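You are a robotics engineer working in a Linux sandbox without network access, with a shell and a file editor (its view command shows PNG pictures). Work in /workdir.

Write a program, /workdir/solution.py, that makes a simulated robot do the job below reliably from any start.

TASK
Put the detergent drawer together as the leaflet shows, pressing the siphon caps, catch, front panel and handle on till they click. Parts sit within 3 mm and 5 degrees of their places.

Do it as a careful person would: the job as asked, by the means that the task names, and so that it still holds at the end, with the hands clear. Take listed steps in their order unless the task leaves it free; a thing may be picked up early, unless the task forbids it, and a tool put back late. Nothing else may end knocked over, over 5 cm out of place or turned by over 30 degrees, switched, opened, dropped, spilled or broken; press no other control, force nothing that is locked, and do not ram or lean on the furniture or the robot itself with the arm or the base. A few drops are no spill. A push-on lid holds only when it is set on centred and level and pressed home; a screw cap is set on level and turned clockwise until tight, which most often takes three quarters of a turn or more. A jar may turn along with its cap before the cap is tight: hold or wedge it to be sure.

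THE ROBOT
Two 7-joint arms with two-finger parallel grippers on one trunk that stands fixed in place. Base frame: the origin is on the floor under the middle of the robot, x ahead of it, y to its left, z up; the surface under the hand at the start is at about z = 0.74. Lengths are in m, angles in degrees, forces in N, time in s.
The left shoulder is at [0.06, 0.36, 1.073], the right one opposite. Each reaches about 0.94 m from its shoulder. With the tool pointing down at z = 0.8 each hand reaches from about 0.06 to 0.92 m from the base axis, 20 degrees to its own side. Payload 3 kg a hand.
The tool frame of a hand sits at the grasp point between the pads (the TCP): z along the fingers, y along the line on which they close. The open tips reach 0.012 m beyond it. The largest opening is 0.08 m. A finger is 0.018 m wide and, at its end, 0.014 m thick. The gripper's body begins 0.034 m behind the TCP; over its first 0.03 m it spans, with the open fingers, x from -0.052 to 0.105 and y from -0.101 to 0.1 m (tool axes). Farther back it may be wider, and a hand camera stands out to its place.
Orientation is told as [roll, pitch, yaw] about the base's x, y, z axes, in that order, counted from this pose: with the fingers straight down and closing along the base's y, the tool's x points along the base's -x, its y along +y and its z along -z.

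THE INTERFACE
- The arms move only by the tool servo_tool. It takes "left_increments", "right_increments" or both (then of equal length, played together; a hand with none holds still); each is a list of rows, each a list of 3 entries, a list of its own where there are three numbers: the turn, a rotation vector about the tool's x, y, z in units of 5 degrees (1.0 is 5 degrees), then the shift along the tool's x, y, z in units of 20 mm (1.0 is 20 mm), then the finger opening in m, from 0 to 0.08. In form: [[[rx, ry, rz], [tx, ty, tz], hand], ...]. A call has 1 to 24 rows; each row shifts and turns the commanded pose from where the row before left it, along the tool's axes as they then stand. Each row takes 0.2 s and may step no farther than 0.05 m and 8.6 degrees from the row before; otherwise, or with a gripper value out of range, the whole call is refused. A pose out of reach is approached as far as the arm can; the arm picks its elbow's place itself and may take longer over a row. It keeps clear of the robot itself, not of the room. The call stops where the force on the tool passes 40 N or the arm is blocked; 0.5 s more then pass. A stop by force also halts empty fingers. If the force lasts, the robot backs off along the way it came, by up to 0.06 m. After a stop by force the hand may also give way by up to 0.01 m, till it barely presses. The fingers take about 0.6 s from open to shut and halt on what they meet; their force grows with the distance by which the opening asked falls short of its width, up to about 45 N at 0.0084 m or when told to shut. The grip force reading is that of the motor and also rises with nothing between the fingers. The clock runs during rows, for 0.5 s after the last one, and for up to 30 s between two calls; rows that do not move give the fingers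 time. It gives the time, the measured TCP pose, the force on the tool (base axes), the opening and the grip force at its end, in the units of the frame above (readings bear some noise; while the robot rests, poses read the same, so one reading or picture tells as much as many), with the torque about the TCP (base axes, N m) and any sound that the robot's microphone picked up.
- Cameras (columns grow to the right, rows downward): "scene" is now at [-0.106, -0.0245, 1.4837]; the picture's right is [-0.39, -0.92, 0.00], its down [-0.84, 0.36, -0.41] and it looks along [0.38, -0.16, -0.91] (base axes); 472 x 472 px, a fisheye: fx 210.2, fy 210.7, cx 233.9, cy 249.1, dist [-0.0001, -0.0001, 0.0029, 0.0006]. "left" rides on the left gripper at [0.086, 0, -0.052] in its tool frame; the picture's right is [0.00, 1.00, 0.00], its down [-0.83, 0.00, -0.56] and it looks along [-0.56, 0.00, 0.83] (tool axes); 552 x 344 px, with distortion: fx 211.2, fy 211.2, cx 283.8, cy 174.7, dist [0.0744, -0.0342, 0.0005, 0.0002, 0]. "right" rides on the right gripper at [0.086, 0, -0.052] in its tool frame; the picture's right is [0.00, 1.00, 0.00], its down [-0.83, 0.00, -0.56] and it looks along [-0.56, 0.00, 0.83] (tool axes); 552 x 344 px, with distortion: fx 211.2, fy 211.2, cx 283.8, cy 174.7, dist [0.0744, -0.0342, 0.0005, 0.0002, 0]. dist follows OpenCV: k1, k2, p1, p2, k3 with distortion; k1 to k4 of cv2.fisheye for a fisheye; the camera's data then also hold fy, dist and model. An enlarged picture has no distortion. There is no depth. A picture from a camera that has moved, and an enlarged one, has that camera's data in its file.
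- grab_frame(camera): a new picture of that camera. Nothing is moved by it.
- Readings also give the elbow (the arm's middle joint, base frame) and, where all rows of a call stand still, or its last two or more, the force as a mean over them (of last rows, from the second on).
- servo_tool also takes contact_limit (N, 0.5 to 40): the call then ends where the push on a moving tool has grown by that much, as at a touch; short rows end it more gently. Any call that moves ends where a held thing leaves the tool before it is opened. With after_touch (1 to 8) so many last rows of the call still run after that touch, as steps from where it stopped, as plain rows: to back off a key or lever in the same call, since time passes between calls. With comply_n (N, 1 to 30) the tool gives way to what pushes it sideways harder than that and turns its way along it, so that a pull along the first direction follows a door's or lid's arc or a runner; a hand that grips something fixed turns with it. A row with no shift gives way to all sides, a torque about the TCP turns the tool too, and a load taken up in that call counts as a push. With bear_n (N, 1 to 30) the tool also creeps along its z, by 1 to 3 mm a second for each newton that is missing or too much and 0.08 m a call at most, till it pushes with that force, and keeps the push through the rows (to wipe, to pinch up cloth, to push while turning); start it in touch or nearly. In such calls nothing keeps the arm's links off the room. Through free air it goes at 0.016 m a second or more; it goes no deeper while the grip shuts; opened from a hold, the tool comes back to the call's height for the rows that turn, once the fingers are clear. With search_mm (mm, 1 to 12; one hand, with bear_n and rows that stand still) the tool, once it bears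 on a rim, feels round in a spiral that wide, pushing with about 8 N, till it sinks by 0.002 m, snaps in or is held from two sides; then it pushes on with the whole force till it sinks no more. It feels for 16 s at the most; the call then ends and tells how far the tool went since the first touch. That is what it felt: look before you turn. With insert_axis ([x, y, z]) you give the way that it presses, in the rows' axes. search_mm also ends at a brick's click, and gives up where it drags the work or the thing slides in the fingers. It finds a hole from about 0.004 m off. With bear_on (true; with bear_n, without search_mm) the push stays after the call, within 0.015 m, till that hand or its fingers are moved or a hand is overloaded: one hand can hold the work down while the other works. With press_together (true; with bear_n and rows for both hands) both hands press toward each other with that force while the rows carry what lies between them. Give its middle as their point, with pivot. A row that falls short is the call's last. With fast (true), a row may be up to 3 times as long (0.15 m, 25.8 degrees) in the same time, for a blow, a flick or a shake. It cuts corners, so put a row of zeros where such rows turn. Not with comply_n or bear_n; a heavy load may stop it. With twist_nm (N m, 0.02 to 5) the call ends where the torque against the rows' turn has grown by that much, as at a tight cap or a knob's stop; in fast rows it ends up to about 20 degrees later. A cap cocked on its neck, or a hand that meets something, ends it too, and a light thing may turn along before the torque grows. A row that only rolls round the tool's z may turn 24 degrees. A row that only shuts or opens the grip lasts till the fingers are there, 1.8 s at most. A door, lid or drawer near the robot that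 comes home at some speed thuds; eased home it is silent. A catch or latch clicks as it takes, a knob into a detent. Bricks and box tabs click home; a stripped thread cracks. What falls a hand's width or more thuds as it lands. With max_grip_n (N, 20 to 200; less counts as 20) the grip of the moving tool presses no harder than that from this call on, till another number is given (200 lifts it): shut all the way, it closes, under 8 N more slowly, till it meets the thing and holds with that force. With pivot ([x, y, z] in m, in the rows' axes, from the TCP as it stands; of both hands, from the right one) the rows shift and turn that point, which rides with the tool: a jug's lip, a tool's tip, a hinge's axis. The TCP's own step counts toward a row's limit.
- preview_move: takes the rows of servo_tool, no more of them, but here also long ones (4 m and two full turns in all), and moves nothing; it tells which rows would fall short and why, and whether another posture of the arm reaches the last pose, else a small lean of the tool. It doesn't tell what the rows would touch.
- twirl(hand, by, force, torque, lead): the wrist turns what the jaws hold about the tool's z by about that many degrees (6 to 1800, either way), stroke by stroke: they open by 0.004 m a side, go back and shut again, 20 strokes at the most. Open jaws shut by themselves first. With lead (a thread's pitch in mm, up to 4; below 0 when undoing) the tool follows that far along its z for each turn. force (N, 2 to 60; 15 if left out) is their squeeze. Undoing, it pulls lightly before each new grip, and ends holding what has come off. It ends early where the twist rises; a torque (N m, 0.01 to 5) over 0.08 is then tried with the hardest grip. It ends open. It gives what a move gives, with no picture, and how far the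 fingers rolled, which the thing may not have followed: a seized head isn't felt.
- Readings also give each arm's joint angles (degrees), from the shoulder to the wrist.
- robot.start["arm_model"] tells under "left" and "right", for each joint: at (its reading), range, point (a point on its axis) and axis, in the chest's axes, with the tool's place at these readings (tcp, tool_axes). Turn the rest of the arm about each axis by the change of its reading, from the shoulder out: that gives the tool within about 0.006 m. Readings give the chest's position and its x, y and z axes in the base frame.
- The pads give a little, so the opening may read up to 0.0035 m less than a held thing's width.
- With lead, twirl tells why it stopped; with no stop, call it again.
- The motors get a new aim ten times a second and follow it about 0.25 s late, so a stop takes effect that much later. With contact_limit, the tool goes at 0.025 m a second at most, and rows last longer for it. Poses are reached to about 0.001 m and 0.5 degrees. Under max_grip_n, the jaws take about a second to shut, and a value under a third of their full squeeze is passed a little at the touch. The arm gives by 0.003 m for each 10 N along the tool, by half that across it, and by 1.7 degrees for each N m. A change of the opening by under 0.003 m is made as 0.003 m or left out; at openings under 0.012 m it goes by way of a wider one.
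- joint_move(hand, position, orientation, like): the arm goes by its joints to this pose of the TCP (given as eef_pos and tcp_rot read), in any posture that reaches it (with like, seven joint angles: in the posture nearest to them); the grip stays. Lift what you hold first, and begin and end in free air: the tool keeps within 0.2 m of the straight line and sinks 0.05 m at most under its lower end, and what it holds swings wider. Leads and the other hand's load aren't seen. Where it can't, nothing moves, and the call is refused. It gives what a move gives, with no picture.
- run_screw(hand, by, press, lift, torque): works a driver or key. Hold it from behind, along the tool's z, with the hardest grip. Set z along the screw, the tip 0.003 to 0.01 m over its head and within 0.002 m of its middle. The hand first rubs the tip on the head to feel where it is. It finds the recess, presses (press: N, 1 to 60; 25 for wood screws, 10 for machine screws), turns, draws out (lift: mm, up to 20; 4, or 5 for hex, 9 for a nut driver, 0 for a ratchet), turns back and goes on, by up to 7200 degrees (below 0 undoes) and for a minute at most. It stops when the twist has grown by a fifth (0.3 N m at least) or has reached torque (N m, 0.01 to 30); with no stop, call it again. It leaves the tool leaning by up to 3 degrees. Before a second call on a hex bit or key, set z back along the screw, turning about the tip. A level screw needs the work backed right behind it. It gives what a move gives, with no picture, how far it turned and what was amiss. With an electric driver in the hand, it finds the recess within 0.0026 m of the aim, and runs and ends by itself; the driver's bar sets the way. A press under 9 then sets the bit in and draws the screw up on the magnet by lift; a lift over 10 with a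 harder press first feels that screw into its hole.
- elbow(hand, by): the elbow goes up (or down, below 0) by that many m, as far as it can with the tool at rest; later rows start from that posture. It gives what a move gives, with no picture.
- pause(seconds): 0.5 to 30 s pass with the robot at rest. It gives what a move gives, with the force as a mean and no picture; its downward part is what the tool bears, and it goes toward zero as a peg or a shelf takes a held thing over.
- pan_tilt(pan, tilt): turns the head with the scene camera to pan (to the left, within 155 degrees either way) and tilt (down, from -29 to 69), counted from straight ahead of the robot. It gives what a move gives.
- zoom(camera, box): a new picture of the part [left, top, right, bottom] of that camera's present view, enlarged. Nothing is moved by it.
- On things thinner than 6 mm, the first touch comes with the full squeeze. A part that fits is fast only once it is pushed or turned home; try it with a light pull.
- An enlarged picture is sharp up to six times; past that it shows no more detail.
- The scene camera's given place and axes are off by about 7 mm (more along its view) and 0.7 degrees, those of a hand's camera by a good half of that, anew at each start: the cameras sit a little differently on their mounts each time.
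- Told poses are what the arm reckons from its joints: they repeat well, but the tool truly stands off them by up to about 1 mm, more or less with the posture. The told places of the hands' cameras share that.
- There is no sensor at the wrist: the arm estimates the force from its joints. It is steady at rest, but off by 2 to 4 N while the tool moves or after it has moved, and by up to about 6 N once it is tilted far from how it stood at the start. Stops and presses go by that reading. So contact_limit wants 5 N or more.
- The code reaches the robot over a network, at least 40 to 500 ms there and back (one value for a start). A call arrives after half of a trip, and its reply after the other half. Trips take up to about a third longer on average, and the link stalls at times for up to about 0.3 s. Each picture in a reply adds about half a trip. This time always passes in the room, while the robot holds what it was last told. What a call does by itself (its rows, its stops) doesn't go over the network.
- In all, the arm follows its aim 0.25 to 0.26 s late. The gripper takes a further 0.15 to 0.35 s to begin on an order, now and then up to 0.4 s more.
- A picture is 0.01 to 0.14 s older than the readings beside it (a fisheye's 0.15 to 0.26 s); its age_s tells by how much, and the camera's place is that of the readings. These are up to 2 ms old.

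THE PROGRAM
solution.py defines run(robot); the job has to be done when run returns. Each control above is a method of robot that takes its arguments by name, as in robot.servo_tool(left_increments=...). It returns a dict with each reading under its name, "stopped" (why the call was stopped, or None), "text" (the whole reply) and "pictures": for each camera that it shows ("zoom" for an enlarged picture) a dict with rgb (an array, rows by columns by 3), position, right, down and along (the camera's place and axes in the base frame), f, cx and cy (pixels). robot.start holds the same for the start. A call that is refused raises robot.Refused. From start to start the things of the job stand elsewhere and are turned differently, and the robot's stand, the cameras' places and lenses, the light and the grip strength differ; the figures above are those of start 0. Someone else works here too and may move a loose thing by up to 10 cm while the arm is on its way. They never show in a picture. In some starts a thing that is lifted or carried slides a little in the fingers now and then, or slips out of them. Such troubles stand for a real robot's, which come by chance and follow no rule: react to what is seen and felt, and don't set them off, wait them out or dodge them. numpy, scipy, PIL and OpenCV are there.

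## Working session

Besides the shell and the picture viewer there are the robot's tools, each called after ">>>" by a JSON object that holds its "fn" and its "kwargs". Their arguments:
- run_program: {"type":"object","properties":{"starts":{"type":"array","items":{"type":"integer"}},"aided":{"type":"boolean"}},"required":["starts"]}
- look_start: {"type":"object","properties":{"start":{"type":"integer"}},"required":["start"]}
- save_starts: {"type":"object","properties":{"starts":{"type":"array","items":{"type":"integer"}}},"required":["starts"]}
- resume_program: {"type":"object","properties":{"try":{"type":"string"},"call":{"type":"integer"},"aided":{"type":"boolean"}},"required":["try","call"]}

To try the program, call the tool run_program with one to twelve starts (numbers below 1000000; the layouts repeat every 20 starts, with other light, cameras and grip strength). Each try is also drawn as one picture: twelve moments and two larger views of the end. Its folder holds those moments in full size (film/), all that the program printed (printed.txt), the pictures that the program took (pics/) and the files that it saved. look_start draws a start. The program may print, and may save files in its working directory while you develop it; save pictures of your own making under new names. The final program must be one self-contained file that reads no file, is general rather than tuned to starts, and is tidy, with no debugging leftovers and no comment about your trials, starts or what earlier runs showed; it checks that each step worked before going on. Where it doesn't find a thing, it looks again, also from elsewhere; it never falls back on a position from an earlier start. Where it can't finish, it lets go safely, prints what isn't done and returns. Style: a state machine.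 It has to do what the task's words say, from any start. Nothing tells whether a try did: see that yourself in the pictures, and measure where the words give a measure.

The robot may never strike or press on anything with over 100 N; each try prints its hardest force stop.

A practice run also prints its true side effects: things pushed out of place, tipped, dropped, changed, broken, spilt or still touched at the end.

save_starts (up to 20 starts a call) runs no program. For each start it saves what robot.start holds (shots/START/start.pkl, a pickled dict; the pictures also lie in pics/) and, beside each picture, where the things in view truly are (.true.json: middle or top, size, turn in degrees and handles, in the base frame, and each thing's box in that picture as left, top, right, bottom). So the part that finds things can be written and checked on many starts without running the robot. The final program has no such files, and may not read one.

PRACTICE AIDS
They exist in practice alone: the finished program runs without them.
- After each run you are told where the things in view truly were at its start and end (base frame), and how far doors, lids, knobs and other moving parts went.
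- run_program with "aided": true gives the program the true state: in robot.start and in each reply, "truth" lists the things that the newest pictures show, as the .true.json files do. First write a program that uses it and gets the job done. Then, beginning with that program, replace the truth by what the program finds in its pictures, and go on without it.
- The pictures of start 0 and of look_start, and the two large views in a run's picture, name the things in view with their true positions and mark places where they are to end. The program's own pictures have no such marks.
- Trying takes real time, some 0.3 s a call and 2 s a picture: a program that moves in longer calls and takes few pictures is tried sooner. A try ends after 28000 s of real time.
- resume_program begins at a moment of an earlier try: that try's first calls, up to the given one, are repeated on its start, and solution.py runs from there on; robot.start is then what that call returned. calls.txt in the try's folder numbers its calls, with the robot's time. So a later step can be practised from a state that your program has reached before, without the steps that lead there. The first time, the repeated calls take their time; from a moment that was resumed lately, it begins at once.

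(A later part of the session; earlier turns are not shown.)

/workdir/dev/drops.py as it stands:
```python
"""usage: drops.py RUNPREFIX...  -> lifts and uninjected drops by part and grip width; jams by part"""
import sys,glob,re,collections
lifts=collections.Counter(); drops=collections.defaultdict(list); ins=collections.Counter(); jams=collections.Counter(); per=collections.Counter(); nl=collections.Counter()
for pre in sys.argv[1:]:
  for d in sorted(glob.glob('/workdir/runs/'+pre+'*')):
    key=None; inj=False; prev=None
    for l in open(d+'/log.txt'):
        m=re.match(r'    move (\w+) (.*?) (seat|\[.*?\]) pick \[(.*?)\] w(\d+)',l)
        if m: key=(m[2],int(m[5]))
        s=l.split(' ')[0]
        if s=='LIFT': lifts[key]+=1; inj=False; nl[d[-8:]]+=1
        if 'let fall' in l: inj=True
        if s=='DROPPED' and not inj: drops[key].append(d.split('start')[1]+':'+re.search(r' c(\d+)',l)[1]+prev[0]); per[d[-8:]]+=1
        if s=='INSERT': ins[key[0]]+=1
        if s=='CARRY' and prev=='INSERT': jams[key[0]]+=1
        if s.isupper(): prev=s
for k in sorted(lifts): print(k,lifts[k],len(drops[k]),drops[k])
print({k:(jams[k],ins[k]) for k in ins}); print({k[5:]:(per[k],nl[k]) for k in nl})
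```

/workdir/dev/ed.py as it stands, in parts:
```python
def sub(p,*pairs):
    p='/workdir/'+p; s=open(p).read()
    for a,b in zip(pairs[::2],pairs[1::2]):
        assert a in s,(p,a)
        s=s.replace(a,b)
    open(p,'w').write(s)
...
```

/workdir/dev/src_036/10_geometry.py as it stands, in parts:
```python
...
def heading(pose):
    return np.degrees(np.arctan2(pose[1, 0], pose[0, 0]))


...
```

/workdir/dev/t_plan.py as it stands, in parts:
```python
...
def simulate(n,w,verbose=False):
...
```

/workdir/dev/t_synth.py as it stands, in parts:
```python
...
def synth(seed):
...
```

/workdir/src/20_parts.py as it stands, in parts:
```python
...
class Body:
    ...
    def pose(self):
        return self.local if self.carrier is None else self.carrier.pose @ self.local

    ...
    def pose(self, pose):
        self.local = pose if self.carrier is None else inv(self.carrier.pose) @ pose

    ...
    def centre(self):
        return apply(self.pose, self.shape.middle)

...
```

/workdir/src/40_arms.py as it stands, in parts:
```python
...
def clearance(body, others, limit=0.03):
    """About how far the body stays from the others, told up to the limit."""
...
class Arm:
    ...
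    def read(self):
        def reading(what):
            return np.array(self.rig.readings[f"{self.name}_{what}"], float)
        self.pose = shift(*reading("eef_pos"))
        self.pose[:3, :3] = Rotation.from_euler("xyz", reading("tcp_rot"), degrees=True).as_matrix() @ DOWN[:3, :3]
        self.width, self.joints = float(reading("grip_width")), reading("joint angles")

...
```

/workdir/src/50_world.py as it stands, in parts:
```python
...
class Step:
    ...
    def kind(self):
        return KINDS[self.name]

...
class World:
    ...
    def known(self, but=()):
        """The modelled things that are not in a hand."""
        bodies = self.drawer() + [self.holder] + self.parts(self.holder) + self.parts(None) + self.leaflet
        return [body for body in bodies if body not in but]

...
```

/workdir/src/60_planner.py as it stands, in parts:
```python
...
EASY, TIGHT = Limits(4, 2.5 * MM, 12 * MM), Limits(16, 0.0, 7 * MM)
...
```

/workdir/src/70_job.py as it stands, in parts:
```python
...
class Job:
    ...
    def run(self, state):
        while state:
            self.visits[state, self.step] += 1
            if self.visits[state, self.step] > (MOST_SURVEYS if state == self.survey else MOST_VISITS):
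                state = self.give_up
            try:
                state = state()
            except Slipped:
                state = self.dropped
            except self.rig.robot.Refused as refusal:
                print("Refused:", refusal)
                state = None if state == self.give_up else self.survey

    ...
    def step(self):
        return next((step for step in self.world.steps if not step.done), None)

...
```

```bash
cat /tmp/bash_jobs.1000/c90afb8f4954/stdout; cat /tmp/y1.txt /tmp/y2.txt | grep -c HAND; cat /tmp/y1.txt /tmp/y2.txt | grep HAND | cut -c1-250 | head -12
```

```text
  200 /tmp/y1.txt
  200 /tmp/y2.txt
  400 total
298 lon:L0>0 fla:L0>0 sho:L0>0 CLEAR [R0>0 0.61,0.12] [R3>3 0.65,-0.28] [R25>55 0.64,-0.24] cap:L15>15(5.9) cap:R0>0 [R45>45 0.67,-0.21] ins:R0>0 SLIDE(l -2,4,45 1s) cat:L0>0 pan:L0>0 han:R0>0 59s
338 TIMEOUT at cap
438 lon:L0>0 fla:L0>0 sho:L0>0 SLIDE(l -10,-0,-75 57s) [R3>3 0.67,-0.34] [R48>37 0.67,-0.36] cap:R0>0 cap:R0>0 ins:R0>0 [L30>55 0.61,-0.15] cat:R0>0 SLIDE(l -0,-4,0 1s) pan:L0>0 [R23>23 0.64,-0.21] han:R0>0 61s
450 lon:L0>0 fla:L0>0 sho:R0>0 cap:R0>0 cap:R0>0 [R37>46 0.65,-0.51] [R44>45 0.64,-0.54] ins:R0>0 cat:R0>0 pan:L0>0 han:R0>0 36s
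458 lon:L0>0 fla:L0>0 sho:L0>0 cap:L8>8(3.4) CLEAR [R0>0 0.61,-0.03] [R0>0 0.64,-0.24] cap:L15>15(6.1) [R45>44 0.64,-0.27] [R44>45 0.64,-0.21] ins:L15>15(7.7) cat:L0>0 SLIDE(l -2,2,-75 1s) pan:L0>0 han:R8>8 72s
7
257 lon:L0>0 fla:L0>0 sho:L0>0 cap:R0>0 cap:R0>0 [R37>46 0.55,-0.24] HAND(R2 58/36) ins:L>0 cat:R0>0 pan:L0>0 han:R0>0 11s
271 lon:L15>15(2.7) fla:L8>8(2.2) sho:R8>8 [R3>3 0.61,-0.31] [R48>37 0.61,-0.33] cap:R0>0 cap:R0>0 [R37>46 0.58,-0.27] HAND(L16 65/43) ins:R>0(5.0) cat:R0>0 SLIDE(r -6,2,-90 1s) pan:L0>0 han:R0>0 16s
290 lon:L0>0 fla:L8>8 sho:L0>0 [R33>52 0.58,-0.27] cap:R0>0 cap:R0>0 ins:R0>0 cat:R0>0 pan:L8>8(5.0) HAND(R53 38/38) [L>23 0.58,0.03] han:L15>15(2.4) 4s
377 lon:L0>0 fla:L0>0 sho:L0>0 CLEAR [R37>51 0.60,-0.18] [R23>9 0.70,-0.22] [R47>38 0.70,-0.18] cap:R0>0 cap:R0>0 HAND(R2 45/45) ins:L>0 cat:R0>0 SLIDE(r -2,-0,60 1s) pan:L0>0 han:R0>0 15s
378 lon:L0>0 fla:L0>0 sho:L0>0 [R5>5 0.63,-0.17] [R33>52 0.64,-0.18] cap:R0>0 [R48>33 0.61,0.09] cap:L0>0 ins:R0>0 cat:R0>0 pan:L0>0 HAND(R53 38/38) [L>23 0.67,0.54] han:L0>0 6s
418 lon:L0>0 fla:L0>0 sho:L0>0 [R25>50 0.61,-0.21] cap:R0>0 cap:R0>0 ins:R8>8 cat:R0>0 pan:L0>0 HAND(R23 34/34) [L>40 0.67,0.54] han:L0>0 4s
478 lon:L0>0 fla:L0>0 sho:L0>0 [R3>3 0.61,-0.10] [R40>40 0.64,-0.15] cap:R0>0 cap:L15>15(4.2) ins:R15>15(3.8) cat:R0>0 SLIDE(l -2,-0,75 1s) pan:L0>0 HAND(R23 34/34) [L>40 0.67,0.51] han:L0>0 5s
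```

```bash
cd /workdir && cat > /tmp/a.py <<'E'
import sys; sys.argv=['x','-n']
exec(open('/workdir/dev/t_synth.py').read())
a,w=synth(338)
f=lambda b:'%.2f,%.2f'%tuple(b.centre()[:2])
print('sh',f(w.shell),heading(w.shell.pose),'ho',f(w.holder),'lf',w.leaflet[0].pose[:2,3],[(s.name,f(s.part),round(s.part.pose[2,2]),round(heading(s.part.pose)),round(1e3*clearance(s.part,[b for b in w.known() if b is not s.part],0.1))) for s in w.steps if not s.kind.is_plate],flush=True)
for name in ('advance','clear_away','slide','drag'):
    def wrap(name=name,f0=getattr(Planner,name)):
        def g(self,step,*a):
            t=time.time(); D[0]+=1; r=f0(self,step,*a); D[0]-=1
            if D[0]==0 and time.time()-t>2: print('  ',name,step.name,self.limits is EASY,r is not None,'%.0f'%(time.time()-t),flush=True)
            return r
        setattr(Planner,name,g)
    wrap()
D=[0]
print(simulate(a,w))
E
timeout 570 python3 /tmp/a.py
```

```text
sh 0.74,0.02 -93.88714739714295 ho 0.73,0.30 lf [0.96 0.01] [('cap', '0.61,-0.19', 0, -19, 24), ('cap', '0.71,-0.27', 1, -43, 29), ('insert', '0.82,-0.21', 1, 154, 35), ('catch', '0.76,-0.31', 1, 91, 29), ('handle', '0.69,-0.18', 1, -149, 24)]
   advance cap True False 21
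   clear_away cap True True 103
   advance cap True True 9
lon:L0>0 fla:L0>0 sho:L0>0 CLEAR [R0>0 0.70,-0.18] [R3>3 0.62,-0.20] [L40>40 0.67,0.15] cap:R15>15(3.0) cap:R0>0 ins:R0>0 SLIDE(l -6,2,45 1s) [R0>0 0.61,-0.12] cat:L0>0 pan:L0>0 han:R0>0 137s
```

```bash
cd /workdir; python3 - <<'E'
exec(open('dev/ed.py').read())
sub('src/70_job.py','''            except self.rig.robot.Refused as refusal:
                print("Refused:", refusal)
''','''            except (self.rig.robot.Refused, ValueError, cv2.error) as trouble:      # a refused call or a useless picture
                print("Broken off:", trouble)
''')
sub('src/70_job.py','as trouble:      # a refused call or a useless picture','as trouble:  # a refused call or a useless picture')
E
python3 dev/build.py dev/log.py; awk 'length>120 {print FILENAME": "$0}' src/*.py
```

```text
2597 lines
```

>>> {"fn": "run_program", "kwargs": {"starts": [228,229,230,231,234,235,236,239,242,243,245,246]}}

```text
start 228: the program ran to its end; ended at 591 s after 264 calls; force stops 0; side effects: none; picture: runs/037_start228/film.png
truly, at the start (base frame, m): drawer shell middle [0.683, -0.242, 0.765], turned -9.0 degrees; long divider middle [0.617, 0.163, 0.781], turned -16.0 degrees; short divider middle [0.549, 0.123, 0.781], turned -106.0 degrees; liquid flap middle [0.58, 0.234, 0.781], turned -106.0 degrees; softener insert middle [0.509, -0.084, 0.77], turned 16.0 degrees; siphon cap middle [0.543, -0.237, 0.749], turned -166.0 degrees; siphon cap middle [0.492, -0.248, 0.756], turned -117.0 degrees; stop catch middle [0.465, -0.408, 0.748], turned -13.0 degrees; front panel middle [0.674, 0.147, 0.788], turned -106.0 degrees; pull handle middle [0.631, -0.45, 0.754], turned 98.0 degrees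; slotted holder middle [0.617, 0.163, 0.757], turned -106.0 degrees
truly, at the end (base frame, m): drawer shell middle [0.685, -0.239, 0.765], turned -8.0 degrees; long divider middle [0.697, -0.236, 0.775], turned -8.0 degrees; short divider middle [0.73, -0.241, 0.775], turned 171.0 degrees; liquid flap middle [0.652, -0.23, 0.775], turned 172.0 degrees; softener insert middle [0.722, -0.295, 0.774], turned -8.0 degrees; siphon cap middle [0.74, -0.172, 0.764], turned 179.0 degrees; stop catch middle [0.666, -0.123, 0.79], turned -8.0 degrees; front panel middle [0.668, -0.351, 0.78], turned -8.0 degrees; pull handle middle [0.667, -0.363, 0.804], turned -8.0 degrees
The drawer is put together.

start 229: the program ran to its end; ended at 706 s after 320 calls; force stops 0; side effects: none; picture: runs/037_start229/film.png
truly, at the start (base frame, m): drawer shell middle [0.672, -0.108, 0.765], turned -82.0 degrees; long divider middle [0.747, 0.155, 0.781], turned -10.0 degrees; short divider middle [0.683, 0.108, 0.781], turned -100.0 degrees; liquid flap middle [0.703, 0.221, 0.781], turned -100.0 degrees; softener insert middle [0.766, -0.297, 0.77], turned -108.0 degrees; siphon cap middle [0.567, -0.288, 0.749], turned 117.0 degrees; siphon cap middle [0.619, -0.384, 0.749], turned 7.0 degrees; stop catch middle [0.664, -0.498, 0.748], turned 142.0 degrees; front panel middle [0.805, 0.145, 0.788], turned -100.0 degrees; pull handle middle [0.733, -0.474, 0.754], turned 79.0 degrees; slotted holder middle [0.747, 0.155, 0.757], turned -100.0 degrees
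truly, at the end (base frame, m): drawer shell middle [0.678, -0.107, 0.765], turned -83.0 degrees; long divider middle [0.683, -0.119, 0.775], turned 97.0 degrees; short divider middle [0.687, -0.152, 0.775], turned -84.0 degrees; liquid flap middle [0.677, -0.074, 0.775], turned -83.0 degrees; softener insert middle [0.634, -0.158, 0.774], turned 97.0 degrees; siphon cap middle [0.756, -0.143, 0.764], turned 164.0 degrees; stop catch middle [0.785, -0.058, 0.79], turned 97.0 degrees; front panel middle [0.565, -0.121, 0.78], turned -83.0 degrees; pull handle middle [0.554, -0.123, 0.804], turned -83.0 degrees
The drawer is put together.

start 230: the program ran to its end; ended at 470 s after 238 calls; force stops 0; side effects: none; picture: runs/037_start230/film.png
truly, at the start (base frame, m): drawer shell middle [0.69, -0.063, 0.765], turned -124.0 degrees; long divider middle [0.615, 0.232, 0.781], turned 20.0 degrees; short divider middle [0.583, 0.16, 0.781], turned -70.0 degrees; liquid flap middle [0.544, 0.268, 0.781], turned -70.0 degrees; softener insert middle [0.731, -0.25, 0.77], turned 84.0 degrees; siphon cap middle [0.617, -0.267, 0.749], turned 70.0 degrees; siphon cap middle [0.547, -0.308, 0.756], turned -121.0 degrees; stop catch middle [0.662, -0.382, 0.755], turned -63.0 degrees; front panel middle [0.67, 0.252, 0.788], turned -70.0 degrees; pull handle middle [0.714, -0.418, 0.754], turned -88.0 degrees; slotted holder middle [0.615, 0.232, 0.757], turned -70.0 degrees
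truly, at the end (base frame, m): drawer shell middle [0.694, -0.065, 0.765], turned -123.0 degrees; long divider middle [0.69, -0.077, 0.775], turned 57.0 degrees; short divider middle [0.672, -0.105, 0.775], turned 57.0 degrees; liquid flap middle [0.715, -0.039, 0.775], turned 56.0 degrees; softener insert middle [0.626, -0.075, 0.774], turned -123.0 degrees; siphon cap middle [0.731, -0.143, 0.765], turned -63.0 degrees; siphon cap middle [0.627, -0.075, 0.764], turned 93.0 degrees; stop catch middle [0.807, -0.097, 0.79], turned -123.0 degrees; front panel middle [0.599, -0.003, 0.78], turned -123.0 degrees; pull handle middle [0.589, 0.004, 0.804], turned -123.0 degrees; slotted holder middle [0.615, 0.233, 0.757], turned -70.0 degrees
The drawer is put together.

start 231: the program ran to its end; ended at 545 s after 267 calls; force stops 0; side effects: none; picture: runs/037_start231/film.png
truly, at the start (base frame, m): drawer shell middle [0.745, -0.098, 0.765], turned 65.0 degrees; long divider middle [0.747, 0.168, 0.781], turned -6.0 degrees; short divider middle [0.686, 0.116, 0.781], turned -96.0 degrees; liquid flap middle [0.698, 0.231, 0.781], turned -96.0 degrees; softener insert middle [0.74, -0.274, 0.77], turned -96.0 degrees; siphon cap middle [0.523, -0.258, 0.756], turned -59.0 degrees; siphon cap middle [0.551, -0.2, 0.756], turned -97.0 degrees; stop catch middle [0.509, -0.353, 0.755], turned -84.0 degrees; front panel middle [0.805, 0.162, 0.788], turned -96.0 degrees; pull handle middle [0.756, -0.429, 0.754], turned 12.0 degrees; slotted holder middle [0.747, 0.168, 0.757], turned -96.0 degrees
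truly, at the end (base frame, m): drawer shell middle [0.626, -0.076, 0.765], turned 155.0 degrees; long divider middle [0.613, -0.074, 0.775], turned 155.0 degrees; short divider middle [0.584, -0.06, 0.775], turned -25.0 degrees; liquid flap middle [0.654, -0.093, 0.775], turned -25.0 degrees; softener insert middle [0.606, -0.01, 0.774], turned 155.0 degrees; siphon cap middle [0.553, -0.123, 0.764], turned -85.0 degrees; siphon cap middle [0.606, -0.011, 0.764], turned -142.0 degrees; stop catch middle [0.61, -0.192, 0.79], turned 155.0 degrees; front panel middle [0.674, 0.028, 0.78], turned 155.0 degrees; pull handle middle [0.679, 0.038, 0.804], turned 155.0 degrees
The drawer is put together.

start 234: the program ran to its end; ended at 722 s after 349 calls; force stops 0; side effects: none; picture: runs/037_start234/film.png
truly, at the start (base frame, m): drawer shell middle [0.83, -0.089, 0.765], turned -6.0 degrees; long divider middle [0.668, 0.301, 0.781], turned 19.0 degrees; short divider middle [0.635, 0.229, 0.781], turned -71.0 degrees; liquid flap middle [0.597, 0.337, 0.781], turned -71.0 degrees; softener insert middle [0.655, -0.439, 0.77], turned 99.0 degrees; siphon cap middle [0.613, 0.011, 0.749], turned -128.0 degrees; siphon cap middle [0.607, -0.156, 0.756], turned -122.0 degrees; stop catch middle [0.574, -0.322, 0.755], turned -99.0 degrees; front panel middle [0.723, 0.32, 0.788], turned -71.0 degrees; pull handle middle [0.728, -0.309, 0.754], turned -146.0 degrees; slotted holder middle [0.668, 0.301, 0.757], turned -71.0 degrees
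truly, at the end (base frame, m): drawer shell middle [0.714, -0.051, 0.765], turned -20.0 degrees; long divider middle [0.727, -0.051, 0.775], turned -20.0 degrees; short divider middle [0.758, -0.063, 0.775], turned -21.0 degrees; liquid flap middle [0.684, -0.036, 0.775], turned -19.0 degrees; softener insert middle [0.74, -0.113, 0.774], turned 160.0 degrees; siphon cap middle [0.782, 0.003, 0.764], turned -40.0 degrees; stop catch middle [0.719, 0.067, 0.79], turned 160.0 degrees; front panel middle [0.675, -0.158, 0.78], turned -20.0 degrees; pull handle middle [0.671, -0.168, 0.804], turned -20.0 degrees; slotted holder middle [0.668, 0.301, 0.757], turned -71.0 degrees
The drawer is put together.

start 235: the program ran to its end; ended at 595 s after 256 calls; force stops 0; side effects: none; picture: runs/037_start235/film.png
truly, at the start (base frame, m): drawer shell middle [0.542, 0.057, 0.765], turned -89.0 degrees; long divider middle [0.519, 0.352, 0.781], turned -4.0 degrees; short divider middle [0.461, 0.298, 0.781], turned -94.0 degrees; liquid flap middle [0.469, 0.413, 0.781], turned -94.0 degrees; softener insert middle [0.633, -0.179, 0.77], turned 95.0 degrees; siphon cap middle [0.48, -0.078, 0.756], turned -51.0 degrees; siphon cap middle [0.569, -0.087, 0.756], turned -84.0 degrees; stop catch middle [0.46, -0.169, 0.755], turned -96.0 degrees; front panel middle [0.578, 0.348, 0.788], turned -94.0 degrees; pull handle middle [0.735, -0.155, 0.754], turned -77.0 degrees; slotted holder middle [0.519, 0.352, 0.757], turned -94.0 degrees
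truly, at the end (base frame, m): drawer shell middle [0.546, 0.056, 0.765], turned -89.0 degrees; long divider middle [0.55, 0.043, 0.775], turned 91.0 degrees; short divider middle [0.55, 0.01, 0.775], turned 91.0 degrees; liquid flap middle [0.549, 0.088, 0.775], turned 91.0 degrees; softener insert middle [0.496, 0.01, 0.774], turned -89.0 degrees; siphon cap middle [0.496, 0.01, 0.764], turned -177.0 degrees; siphon cap middle [0.62, 0.012, 0.764], turned 119.0 degrees; stop catch middle [0.657, 0.092, 0.79], turned -89.0 degrees; front panel middle [0.432, 0.054, 0.78], turned -89.0 degrees; pull handle middle [0.421, 0.054, 0.804], turned -89.0 degrees; slotted holder middle [0.523, 0.352, 0.757], turned -94.0 degrees
The drawer is put together.

start 236: the program ran to its end; ended at 503 s after 270 calls; force stops 0; side effects: none; picture: runs/037_start236/film.png
truly, at the start (base frame, m): drawer shell middle [0.68, 0.023, 0.765], turned 93.0 degrees; long divider middle [0.622, 0.258, 0.781], turned 2.0 degrees; short divider middle [0.569, 0.199, 0.781], turned -88.0 degrees; liquid flap middle [0.564, 0.314, 0.781], turned -88.0 degrees; softener insert middle [0.785, -0.157, 0.77], turned 172.0 degrees; siphon cap middle [0.644, -0.203, 0.749], turned -94.0 degrees; siphon cap middle [0.603, -0.208, 0.756], turned -69.0 degrees; stop catch middle [0.702, -0.231, 0.755], turned -82.0 degrees; front panel middle [0.68, 0.261, 0.788], turned -88.0 degrees; pull handle middle [0.788, -0.31, 0.754], turned 122.0 degrees; slotted holder middle [0.622, 0.258, 0.757], turned -88.0 degrees
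truly, at the end (base frame, m): drawer shell middle [0.689, 0.021, 0.765], turned 93.0 degrees; long divider middle [0.685, 0.032, 0.775], turned 93.0 degrees; short divider middle [0.683, 0.065, 0.775], turned -87.0 degrees; liquid flap middle [0.687, -0.013, 0.775], turned -87.0 degrees; softener insert middle [0.738, 0.069, 0.774], turned 93.0 degrees; siphon cap middle [0.613, 0.062, 0.764], turned 159.0 degrees; siphon cap middle [0.737, 0.069, 0.764], turned -100.0 degrees; stop catch middle [0.579, -0.02, 0.79], turned -86.0 degrees; front panel middle [0.802, 0.027, 0.78], turned 93.0 degrees; pull handle middle [0.814, 0.028, 0.804], turned 93.0 degrees; slotted holder middle [0.62, 0.258, 0.757], turned -88.0 degrees
The drawer is put together.

start 239: the program ran to its end; ended at 573 s after 305 calls; force stops 0; side effects: none; picture: runs/037_start239/film.png
truly, at the start (base frame, m): drawer shell middle [0.557, -0.01, 0.765], turned 2.0 degrees; long divider middle [0.674, 0.263, 0.781], turned -12.0 degrees; short divider middle [0.608, 0.218, 0.781], turned -102.0 degrees; liquid flap middle [0.633, 0.331, 0.781], turned -102.0 degrees; softener insert middle [0.76, -0.195, 0.77], turned -50.0 degrees; siphon cap middle [0.589, -0.21, 0.749], turned 106.0 degrees; siphon cap middle [0.539, -0.165, 0.756], turned -96.0 degrees; stop catch middle [0.68, -0.284, 0.755], turned -119.0 degrees; front panel middle [0.731, 0.25, 0.788], turned -102.0 degrees; pull handle middle [0.619, -0.407, 0.754], turned -103.0 degrees; slotted holder middle [0.674, 0.263, 0.757], turned -102.0 degrees; leaflet middle [0.977, 0.041, 0.873], turned -101.0 degrees
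truly, at the end (base frame, m): drawer shell middle [0.558, -0.01, 0.765], turned 2.0 degrees; long divider middle [0.57, -0.006, 0.775], turned 2.0 degrees; short divider middle [0.603, -0.006, 0.775], turned 2.0 degrees; liquid flap middle [0.525, -0.008, 0.775], turned 2.0 degrees; softener insert middle [0.606, -0.06, 0.774], turned 2.0 degrees; siphon cap middle [0.601, 0.065, 0.764], turned -31.0 degrees; siphon cap middle [0.605, -0.059, 0.764], turned 151.0 degrees; stop catch middle [0.52, 0.1, 0.79], turned -179.0 degrees; front panel middle [0.562, -0.124, 0.78], turned 2.0 degrees; pull handle middle [0.562, -0.136, 0.804], turned 2.0 degrees
The drawer is put together.

start 242: the program ran to its end; ended at 624 s after 324 calls; force stops 0; side effects: none; picture: runs/037_start242/film.png
truly, at the start (base frame, m): drawer shell middle [0.622, 0.012, 0.765], turned 82.0 degrees; long divider middle [0.666, 0.309, 0.781], turned -16.0 degrees; short divider middle [0.597, 0.269, 0.781], turned -106.0 degrees; liquid flap middle [0.629, 0.38, 0.781], turned -106.0 degrees; softener insert middle [0.47, 0.193, 0.77], turned 139.0 degrees; siphon cap middle [0.61, -0.146, 0.749], turned -52.0 degrees; stop catch middle [0.565, -0.268, 0.748], turned -4.0 degrees; front panel middle [0.722, 0.292, 0.788], turned -106.0 degrees; pull handle middle [0.672, -0.28, 0.754], turned -62.0 degrees; slotted holder middle [0.666, 0.309, 0.757], turned -106.0 degrees; leaflet middle [0.931, -0.028, 0.873], turned -92.0 degrees
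truly, at the end (base frame, m): drawer shell middle [0.626, 0.01, 0.765], turned 83.0 degrees; long divider middle [0.624, 0.022, 0.775], turned -98.0 degrees; short divider middle [0.628, 0.055, 0.775], turned 83.0 degrees; liquid flap middle [0.618, -0.023, 0.775], turned -97.0 degrees; softener insert middle [0.682, 0.049, 0.774], turned -97.0 degrees; siphon cap middle [0.559, 0.064, 0.764], turned 132.0 degrees; stop catch middle [0.51, -0.01, 0.79], turned -97.0 degrees; front panel middle [0.739, -0.005, 0.78], turned 83.0 degrees; pull handle middle [0.75, -0.006, 0.804], turned 83.0 degrees; slotted holder middle [0.665, 0.309, 0.757], turned -106.0 degrees
The drawer is put together.

start 243: the program ran to its end; ended at 1134 s after 522 calls; force stops 1, the hardest at 220 N; side effects: none; picture: runs/037_start243/film.png
truly, at the start (base frame, m): drawer shell middle [0.645, -0.08, 0.765], turned -90.0 degrees; long divider middle [0.612, 0.187, 0.781], turned 24.0 degrees; short divider middle [0.584, 0.112, 0.781], turned -66.0 degrees; liquid flap middle [0.538, 0.218, 0.781], turned -66.0 degrees; softener insert middle [0.721, -0.288, 0.77], turned -2.0 degrees; siphon cap middle [0.575, -0.205, 0.749], turned 160.0 degrees; siphon cap middle [0.557, -0.276, 0.749], turned 36.0 degrees; stop catch middle [0.596, -0.371, 0.755], turned -112.0 degrees; front panel middle [0.665, 0.21, 0.788], turned -66.0 degrees; pull handle middle [0.626, -0.286, 0.754], turned 68.0 degrees; slotted holder middle [0.612, 0.187, 0.757], turned -66.0 degrees; leaflet middle [0.898, -0.04, 0.873], turned -88.0 degrees
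truly, at the end (base frame, m): drawer shell middle [0.637, 0.028, 0.765], turned -73.0 degrees; long divider middle [0.644, 0.017, 0.775], turned 107.0 degrees; short divider middle [0.654, -0.014, 0.775], turned -73.0 degrees; liquid flap middle [0.631, 0.06, 0.775], turned 107.0 degrees; softener insert middle [0.602, -0.031, 0.774], turned -73.0 degrees; siphon cap middle [0.602, -0.03, 0.764], turned 81.0 degrees; siphon cap middle [0.721, 0.006, 0.764], turned 126.0 degrees; stop catch middle [0.734, 0.094, 0.79], turned -73.0 degrees; front panel middle [0.528, -0.005, 0.78], turned -73.0 degrees; pull handle middle [0.517, -0.009, 0.804], turned -73.0 degrees; slotted holder middle [0.608, 0.228, 0.757], turned -72.0 degrees
The drawer is put together.

start 245: the program ran to its end; ended at 584 s after 298 calls; force stops 0; side effects: none; picture: runs/037_start245/film.png
truly, at the start (base frame, m): drawer shell middle [0.528, -0.147, 0.765], turned -123.0 degrees; long divider middle [0.549, 0.148, 0.781], turned -19.0 degrees; short divider middle [0.478, 0.112, 0.781], turned -109.0 degrees; liquid flap middle [0.516, 0.221, 0.781], turned -109.0 degrees; softener insert middle [0.612, -0.352, 0.77], turned -172.0 degrees; siphon cap middle [0.498, -0.354, 0.749], turned -168.0 degrees; siphon cap middle [0.492, -0.426, 0.756], turned -83.0 degrees; stop catch middle [0.404, -0.347, 0.748], turned -75.0 degrees; front panel middle [0.605, 0.129, 0.788], turned -109.0 degrees; pull handle middle [0.62, -0.512, 0.754], turned -29.0 degrees; slotted holder middle [0.549, 0.148, 0.757], turned -109.0 degrees
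truly, at the end (base frame, m): drawer shell middle [0.53, -0.148, 0.765], turned -122.0 degrees; long divider middle [0.527, -0.16, 0.775], turned -122.0 degrees; short divider middle [0.509, -0.187, 0.775], turned -123.0 degrees; liquid flap middle [0.551, -0.122, 0.775], turned -122.0 degrees; softener insert middle [0.463, -0.158, 0.774], turned 58.0 degrees; siphon cap middle [0.568, -0.225, 0.764], turned 176.0 degrees; stop catch middle [0.644, -0.178, 0.79], turned 58.0 degrees; front panel middle [0.434, -0.087, 0.78], turned -122.0 degrees; pull handle middle [0.424, -0.081, 0.804], turned -122.0 degrees
The drawer is put together.

start 246: the program ran to its end; ended at 531 s after 285 calls; force stops 0; side effects: none; picture: runs/037_start246/film.png
truly, at the start (base frame, m): drawer shell middle [0.607, -0.133, 0.765], turned -94.0 degrees; long divider middle [0.658, 0.186, 0.781], turned 5.0 degrees; short divider middle [0.608, 0.124, 0.781], turned -85.0 degrees; liquid flap middle [0.598, 0.238, 0.781], turned -85.0 degrees; softener insert middle [0.614, -0.32, 0.77], turned -158.0 degrees; siphon cap middle [0.53, -0.277, 0.749], turned 69.0 degrees; siphon cap middle [0.523, -0.431, 0.756], turned -55.0 degrees; stop catch middle [0.583, -0.45, 0.748], turned 157.0 degrees; front panel middle [0.716, 0.191, 0.788], turned -85.0 degrees; pull handle middle [0.69, -0.488, 0.754], turned -115.0 degrees; slotted holder middle [0.658, 0.186, 0.757], turned -85.0 degrees; leaflet middle [0.933, -0.077, 0.873], turned -105.0 degrees
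truly, at the end (base frame, m): drawer shell middle [0.608, -0.134, 0.765], turned -94.0 degrees; long divider middle [0.611, -0.146, 0.775], turned 86.0 degrees; short divider middle [0.609, -0.179, 0.775], turned -94.0 degrees; liquid flap middle [0.614, -0.101, 0.775], turned -94.0 degrees; softener insert middle [0.553, -0.176, 0.774], turned 85.0 degrees; siphon cap middle [0.678, -0.185, 0.764], turned 26.0 degrees; stop catch middle [0.722, -0.108, 0.79], turned 86.0 degrees; front panel middle [0.494, -0.126, 0.78], turned -94.0 degrees; pull handle middle [0.483, -0.125, 0.804], turned -94.0 degrees
The drawer is put together.
```

```bash
cd /workdir && python3 dev/summ.py 037 | head -60 && python3 dev/drops.py 037 | head -40; grep -n -i "stop\|force" runs/037_start243/printed.txt | head -20; ls runs/037_start243 | head -30
```

```text
037_start228 END t591 calls 264 views 57 cpu 24 real 621 
    | long c0: SURVEY(c0) Rok | flap c39:Rok | short c58:Rok | cap c77:p<R>Dp<R>DRokRok | insert c155:Rok | catch c176:p<R>DRok | panel c214:Rok | handle c244:Rok | None c262:p FIN(c262) 
037_start229 END t706 calls 320 views 72 cpu 38 real 722 
    | long c0: SURVEY(c0) Lok | flap c41:Lok | short c60:Rok | cap c81:p<R>DRokp<R>agl DROPPED(c128)  SEARCH(c129) [level]p<R>DRok | insert c174:Rok | catch c196:p<R>ap<R>Dp<R>ap<R>DRok | panel c261:p<L>aglcAcAIoU* | handle c295:Rok | None c318:p FIN(c318) 
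037_start230 END t470 calls 238 views 53 cpu 24 real 498 
    | long c0: SURVEY(c0) Lok | flap c43:Lok | short c62:Lok | cap c80:p<R>DRokRok | insert c141:Rok | catch c163:Rok | panel c183:Lok | handle c212:Rok | None c235:p FIN(c235) 
037_start231 END t545 calls 267 views 59 cpu 26 real 578 
    | long c0: SURVEY(c0) Lok | flap c41:p<R>ag SLIDE(c49) Lok | short c75:Lok | cap c96:RokRok | insert c145:p<R>aglcAIcAIPok | catch c176:Rok | panel c194:p<R>ag SLIDE(c201) Lok | handle c238:p<R>aRok | None c264:p FIN(c264) 
037_start234 END t722 calls 349 views 74 cpu 54 real 731 
    | long c0: SURVEY(c0) p<R>ag SLIDE(c24) Lok | flap c48:p<L>aglc[thud] DROPPED(c57)  SEARCH(c58) [askew]p<L>ag SLIDE(c75) p<R>ag SLIDE(c86) p<L>aglcHlcAIok | short c125:Lok | cap c146:p<L>Dp<L>DLokRok | insert c232:Rok | catch c253:p<R>aRok | panel c275:p<L>aglc DROPPED(c287)  SEARCH(c288) [askew]Lok | handle c328:Rok | None c346:p FIN(c346) 
037_start235 END t595 calls 256 views 57 cpu 34 real 609 
    | long c0: SURVEY(c0) Lok | flap c40:Lok | short c60:p<L>agl DROPPED(c69)  SEARCH(c70) [J][askew]Lok | cap c103:RokRok | insert c153:Rok | catch c176:p<R>aRok | panel c199:Lok | handle c230:Rok | None c252:p FIN(c252) 
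037_start236 END t503 calls 270 views 58 cpu 25 real 561 
    | long c0: SURVEY(c0) Lok | flap c38:Lok | short c58:Lok | cap c77:p<R>Dp<R>DRokRok | insert c157:Rok | catch c179:p<R>aRok | panel c200:Lok | handle c232:p<R>DLok | None c268:p FIN(c268) 
037_start239 END t573 calls 305 views 63 cpu 38 real 608 
    | long c0: SURVEY(c0) Lok | flap c42:Lok | short c60:Lok | cap c79:p<R>DLokRok | insert c146:Rok | catch c166:p<R>aRok | panel c193:Lok | handle c230:p<R>aglc[thud] DROPPED(c239)  SEARCH(c240) [level]p<R>aglcHlcDRok | None c303:p FIN(c303) 
037_start242 END t624 calls 324 views 70 cpu 33 real 654 
    | long c0: SURVEY(c0) Lok | flap c39:Lok | short c60:Lok | cap c85:p<R>Dp<R>DLokRok | insert c165:Lok | catch c187:p<R>ap<R>ap<R>ap<R>Dp<R>ap<R>Dp<R>aglcAIcAIP*ok | panel c259:Lok | handle c297:p<R>ap<R>aRok | None c322:p FIN(c322) 
037_start243 END t1134 calls 522 views 126 cpu 165 real 1122 
    | long c0: SURVEY(c0) Lok | flap c43:p<L>aglc DROPPED(c51)  SEARCH(c52) [askew]p<L>ag[missed w2.9]p SEARCH(c72) [askew]p<L>ap<L>ag[missed w2.9]p SEARCH(c91) [askew]p<L>ag[missed w2.9]p SEARCH(c109) [askew]p<L>ag[missed w2.9]p SEARCH(c125) [askew]p<L>ag[missed w2.9]p SEARCH(c144) [askew]p<L>a SURVEY(c156) p<L>ag[missed w2.9]p SEARCH(c172)  SURVEY(c183) p SEARCH(c207) [askew]p<R>Dp<L>aglcHlcAIok | short c271:p<L>aglcAcAIPok | cap c298:p<R>ag[missed w0.0]p<R>ap<R>DRokp<R>Dp<R>DRok | insert c402:Rok | catch c424:Rok | panel c448:p<R>aglc[thud] DROPPED(c460)  SEARCH(c461) [level]Rok | handle c501:Rok | None c519:p FIN(c519) 
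037_start245 END t584 calls 298 views 64 cpu 28 real 621 
    | long c0: SURVEY(c0) Rok | flap c40:Lok | short c61:Rok | cap c84:p<R>Dp<R>DRokRok | insert c158:p<R>aglcAIcAIPok | catch c185:p<L>ap<L>DRok | panel c236:Lok | handle c271:p<R>aRok | None c296:p FIN(c296) 
037_start246 END t531 calls 285 views 62 cpu 30 real 565 
    | long c0: SURVEY(c0) Lok | flap c42:Lok | short c63:Rok | cap c84:p<R>Dp<R>ag[missed w0.0]p<R>ap<R>Dp<R>DRokRok | insert c176:Rok | catch c195:p<R>Dp<R>aRok | panel c231:Lok | handle c263:Rok | None c283:p FIN(c283) 
('cap', 16) 2 0 []
('cap', 21) 40 1 ['229:128L']
('cap', 33) 2 0 []
('catch', 16) 12 0 []
('catch', 28) 7 0 []
('flap', 3) 12 2 ['234:57C', '243:51C']
('flap', 45) 4 0 []
('handle', 29) 14 1 ['239:239C']
('handle', 39) 2 0 []
('insert', 4) 13 0 []
('long divider', 3) 12 0 []
('panel', 7) 14 2 ['234:287C', '243:460C']
('panel', 56) 1 0 []
('short divider', 3) 13 1 ['235:69L']
{'long divider': (0, 12), 'flap': (0, 12), 'short divider': (0, 12), 'cap': (0, 24), 'insert': (2, 14), 'catch': (1, 13), 'panel': (0, 12), 'handle': (0, 12)}
{'228': (0, 12), '229': (1, 14), '230': (0, 10), '231': (0, 9), '234': (2, 14), '235': (1, 10), '236': (0, 12), '239': (1, 13), '242': (0, 13), '243': (2, 16), '245': (0, 12), '246': (0, 13)}
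calls.txt
film
film.png
log.txt
pics
printed.txt
s022_plan.pkl
s022_survey.pkl
s024_approach.pkl
s029_grasp.pkl
s030_lift.pkl
s033_carry.pkl
s037_align.pkl
s039_insert.pkl
s039_press.pkl
s041_let_go.pkl
s043_check.pkl
s043_plan.pkl
s045_approach.pkl
s048_grasp.pkl
s049_lift.pkl
s052_dropped.pkl
s064_plan.pkl
s064_search.pkl
s068_approach.pkl
s072_grasp.pkl
s072_plan.pkl
s083_plan.pkl
s083_search.pkl
s085_approach.pkl
```

```bash
cd /workdir; wc -l src/* dev/src/* 2>/dev/null; cat dev/log.py
```

```text
    23 src/00_head.py
   159 src/10_geometry.py
   130 src/20_parts.py
   102 src/25_kinds.py
   312 src/30_views.py
   167 src/35_finding.py
   147 src/37_search.py
   258 src/40_arms.py
   193 src/50_world.py
   546 src/60_planner.py
   460 src/70_job.py
  2497 total


# ======== practice logging (not part of the final program)
import pickle, time, traceback, sys
np.set_printoptions(precision=2, suppress=True, linewidth=200)
_LOG = open('log.txt', 'w'); _N = [0]; _J = [None]; _C = [0]
def log(*a): print(*a, file=_LOG, flush=True)
def show(T): return '[%.1f %.1f %.1f | %.1f %.1f %.1f]' % (*(T[:3, 3] * 1000), *Rotation.from_matrix(T[:3, :3]).as_euler('xyz', degrees=True))
def _snapshot(job):
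    w = job.world
    def car(b): return None if b.carrier is None else 'shell' if b.carrier is w.shell else 'holder' if b.carrier is w.holder else b.carrier.name
    m = job.move; steps = w.__dict__.setdefault('fixed', list(w.steps))
    return dict(shell=w.shell.pose, holder=w.holder.pose, leaflet=[b.pose for b in w.leaflet], parts=[s.part and (car(s.part), s.part.local, s.part.pose) for s in steps],
                done=[s.done for s in steps], askew=[s.askew for s in steps], places=[[b.centre() for b in s.places] for s in steps], clutter=w.table and [(c.shape.pieces[0], c.pose) for c in w.table.clutter], lens=[(a.lens.error, a.lens.cast) for a in job.rig.arms], call=_C[0], clicks=job.rig.clicks - job.clicks,
                arms=[(a.aim, a.opening, a.pose, a.width) for a in job.rig.arms], jams=job.jams,
                move=m and (m.arm.name, next((i for i, s in enumerate(steps) if s.part is m.body), -1), m.hold, m.width, m.goal, m.rest, m.ease, m.early, m.opening, m.then and (m.then.hold, m.then.width, m.then.opening, m.then.goal, m.then.rest, m.then.early)))
_look = Arm.look
def look(self, points=None):
    v = _look(self, points); _N[0] += 1; v.n = _N[0]
    pic = dict(rgb=cv2.imencode('.png', v.rgb)[1], position=v.told[:3, 3], right=v.told[:3, 0], down=v.told[:3, 1], along=v.told[:3, 2], f=v.f, cx=v.middle[0], cy=v.middle[1], dist=v.bend)
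    pickle.dump(dict(hand=self.name, pic=pic, before=_snapshot(_J[0]), truth=self.rig.readings.get('truth'), state=_S[0]), open('v%03d.pkl' % v.n, 'wb'))
    return v
Arm.look = look
_call = Rig.call
def call(self, control, **k):
    r = _call(self, control, **k); _C[0] += 1
    if control in ('servo_tool', 'joint_move', 'elbow'):
        h = k.get('hand') or ('left' if 'left_increments' in k else 'right'); a = self.arms[h == 'right']
        heard = [l for l in r['text'].split('\n') if l.startswith('heard')]
        opts = {x: y for x, y in k.items() if 'increments' not in x and control == 'servo_tool'}
        if r['stopped'] or heard or opts or control == 'joint_move':
            log('    c%d' % _C[0], h[0], control[:5], opts, 'z%.1f' % ((a.pose[2, 3] - TABLE) * 1e3), 'F', np.array(r[h + '_contact_force']), 'w%.1f' % (a.width * 1e3), re.sub(r'\(.*?\)|the force on the tool changed by as much as was asked|; the commanded pose now lies.*?got', '', r['stopped'] or '')[:170], *heard)
    return r
Rig.call = call
_play = Arm.play
def play(self, poses, **k):
    r = _play(self, poses, **k)
    if r == 'fell short': log('    FELL SHORT', self.name, show(poses[-1]), show(self.pose), self.joints)
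    elif len(poses) > 6 and not k:
        d = np.abs(self.solve(self.aim)[0][0] - self.joints).max()
        if d > 35: log('    posture off', self.name, round(d), self.joints)
    return r
Arm.play = play
_home = Arm.home_in
def home_in(self, goal):
    c = _C[0]; r = _home(self, goal)
    if _S[0] == 'insert' or _C[0] - c > 2: log('    home', _C[0] - c, show(inv(goal) @ self.pose))
    return r
Arm.home_in = home_in
_fit = fit
def fit(body, views, doubt, others=(), tries=60):
    p = body.pose; s = _fit(body, views, doubt, others, tries)
    if _S[0] not in ('survey', 'search') and tries > 10:
        name = [k for k, x in SHAPES.items() if x is body.shape][0]
        log('    fit', name, [v.n for v in views], '%.2f' % s, show(inv(p) @ body.pose))
    return s
_S = ['']; _W = [0]
_grip = Arm.grip
def grip(self, opening):
    _grip(self, opening)
    if opening == 0: _W[0] = self.width; log('    shut w%.1f' % (self.width * 1e3))
Arm.grip = grip
def _wrap(name):
    f = getattr(Job, name)
    def g(self):
        _S[0] = name; t = time.process_time()
        log('%s %s c%d t%.0f v%d' % (name.upper(), self.step and self.step.name, _C[0], self.rig.readings['t'], _N[0]))
        r = f(self); m = self.move
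        if name == 'plan' and m and r in (self.approach, self.drag): log('    move', m.arm.name, self.moved and self.moved.name, 'seat' if m.goal is None else show(m.goal), 'pick', show(m.tool()), 'w%.0f cost %.1f early %.0f' % (m.width * 1e3, m.cost, m.early * 1e3))
        if name == 'plan' and r == self.approach and m.then: log('    then', show(m.goal @ m.hold), show(m.goal @ m.then.hold), 'take', show(m.then.hold), 'give', show(m.hold), 'early %.0f' % (m.then.early * 1e3))
        if name == 'plan' and r == self.survey: log('    ! no plan')
        if name == 'align' and m.arm.load: log('    in hand', show(m.body.local @ m.hold), 'shell', show(self.world.shell.pose))
        if name in ('insert', 'press') and m.arm.load: log('    part at', show(inv(self.world.shell.pose @ m.rest) @ m.body.pose))
        if name == 'survey': log('    lens', [np.r_[a.lens.error[:3] * 1e3, np.degrees(a.lens.error[3:6])] for a in self.rig.arms], 'shell', show(self.world.shell.pose), [s.part and (s.part.centre()[:2] * 1e3).round().astype(int).tolist() for s in self.world.steps if s.kind.stand is None])
        if time.process_time() - t > 6: log('    cpu %.0f' % (time.process_time() - t))
        if name == 'survey' and self.world.table: pickle.dump(self.world.table.to_edge, open('table.pkl', 'wb'))
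        if name == 'grasp' and r == self.plan: log('    ! missed w%.1f' % (_W[0] * 1e3))
        pickle.dump(dict(_snapshot(self), next=r and r.__name__), open('s%03d_%s.pkl' % (_C[0], name), 'wb'))
        return r
    g.__name__ = name
    setattr(Job, name, g)
for _n in STATES if 'STATES' in globals() else 'survey search put_down plan approach grasp slide drag lift carry hand_over set_down align insert press let_go push check dropped finish give_up'.split(): _wrap(_n)
_find = World.find
def find(self, step, views, place):
    r = _find(self, step, views, place); rig = _J[0].rig
    want = dict(cap='siphon', flap='flap', insert='insert', catch='catch', panel='panel', handle='handle').get(step.name, step.name)
    ts = [t for t in rig.readings.get('truth') or [] if want in t['name']]
    log('    find', step.name, [v.n for v in views], (place * 1e3).round(), r and (show(step.part.pose), (step.part.centre() * 1e3).round(), 'tilt %.0f' % np.degrees(np.arccos(step.part.pose[2, 2]))), 'truth', [(t['centre'], t['yaw'], t['tilt']) for t in ts])
    log('    !', 'not found' if not r else ('in shell' if step.part.carrier else 'askew') if step.askew else 'at seat' if step.part.carrier else 'level')
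    return r
World.find = find
_settle = World.settle
def settle(self, views, lenses=()):
    r = _settle(self, views, lenses); log('    settle', np.array(r), 'wobble', np.array([np.linalg.norm(v.wobble[:3]) * 1e3 for v in views])); return r
World.settle = settle
def run(robot):
    job = _J[0] = Job(robot); t0 = time.time()
    try: job.run(job.survey)
    except Exception: log(traceback.format_exc()); print(traceback.format_exc()[-600:])
    log('END t%.0f calls %d views %d cpu %.0f real %.0f' % (job.rig.readings['t'], _C[0], _N[0], time.process_time(), time.time() - t0))
```

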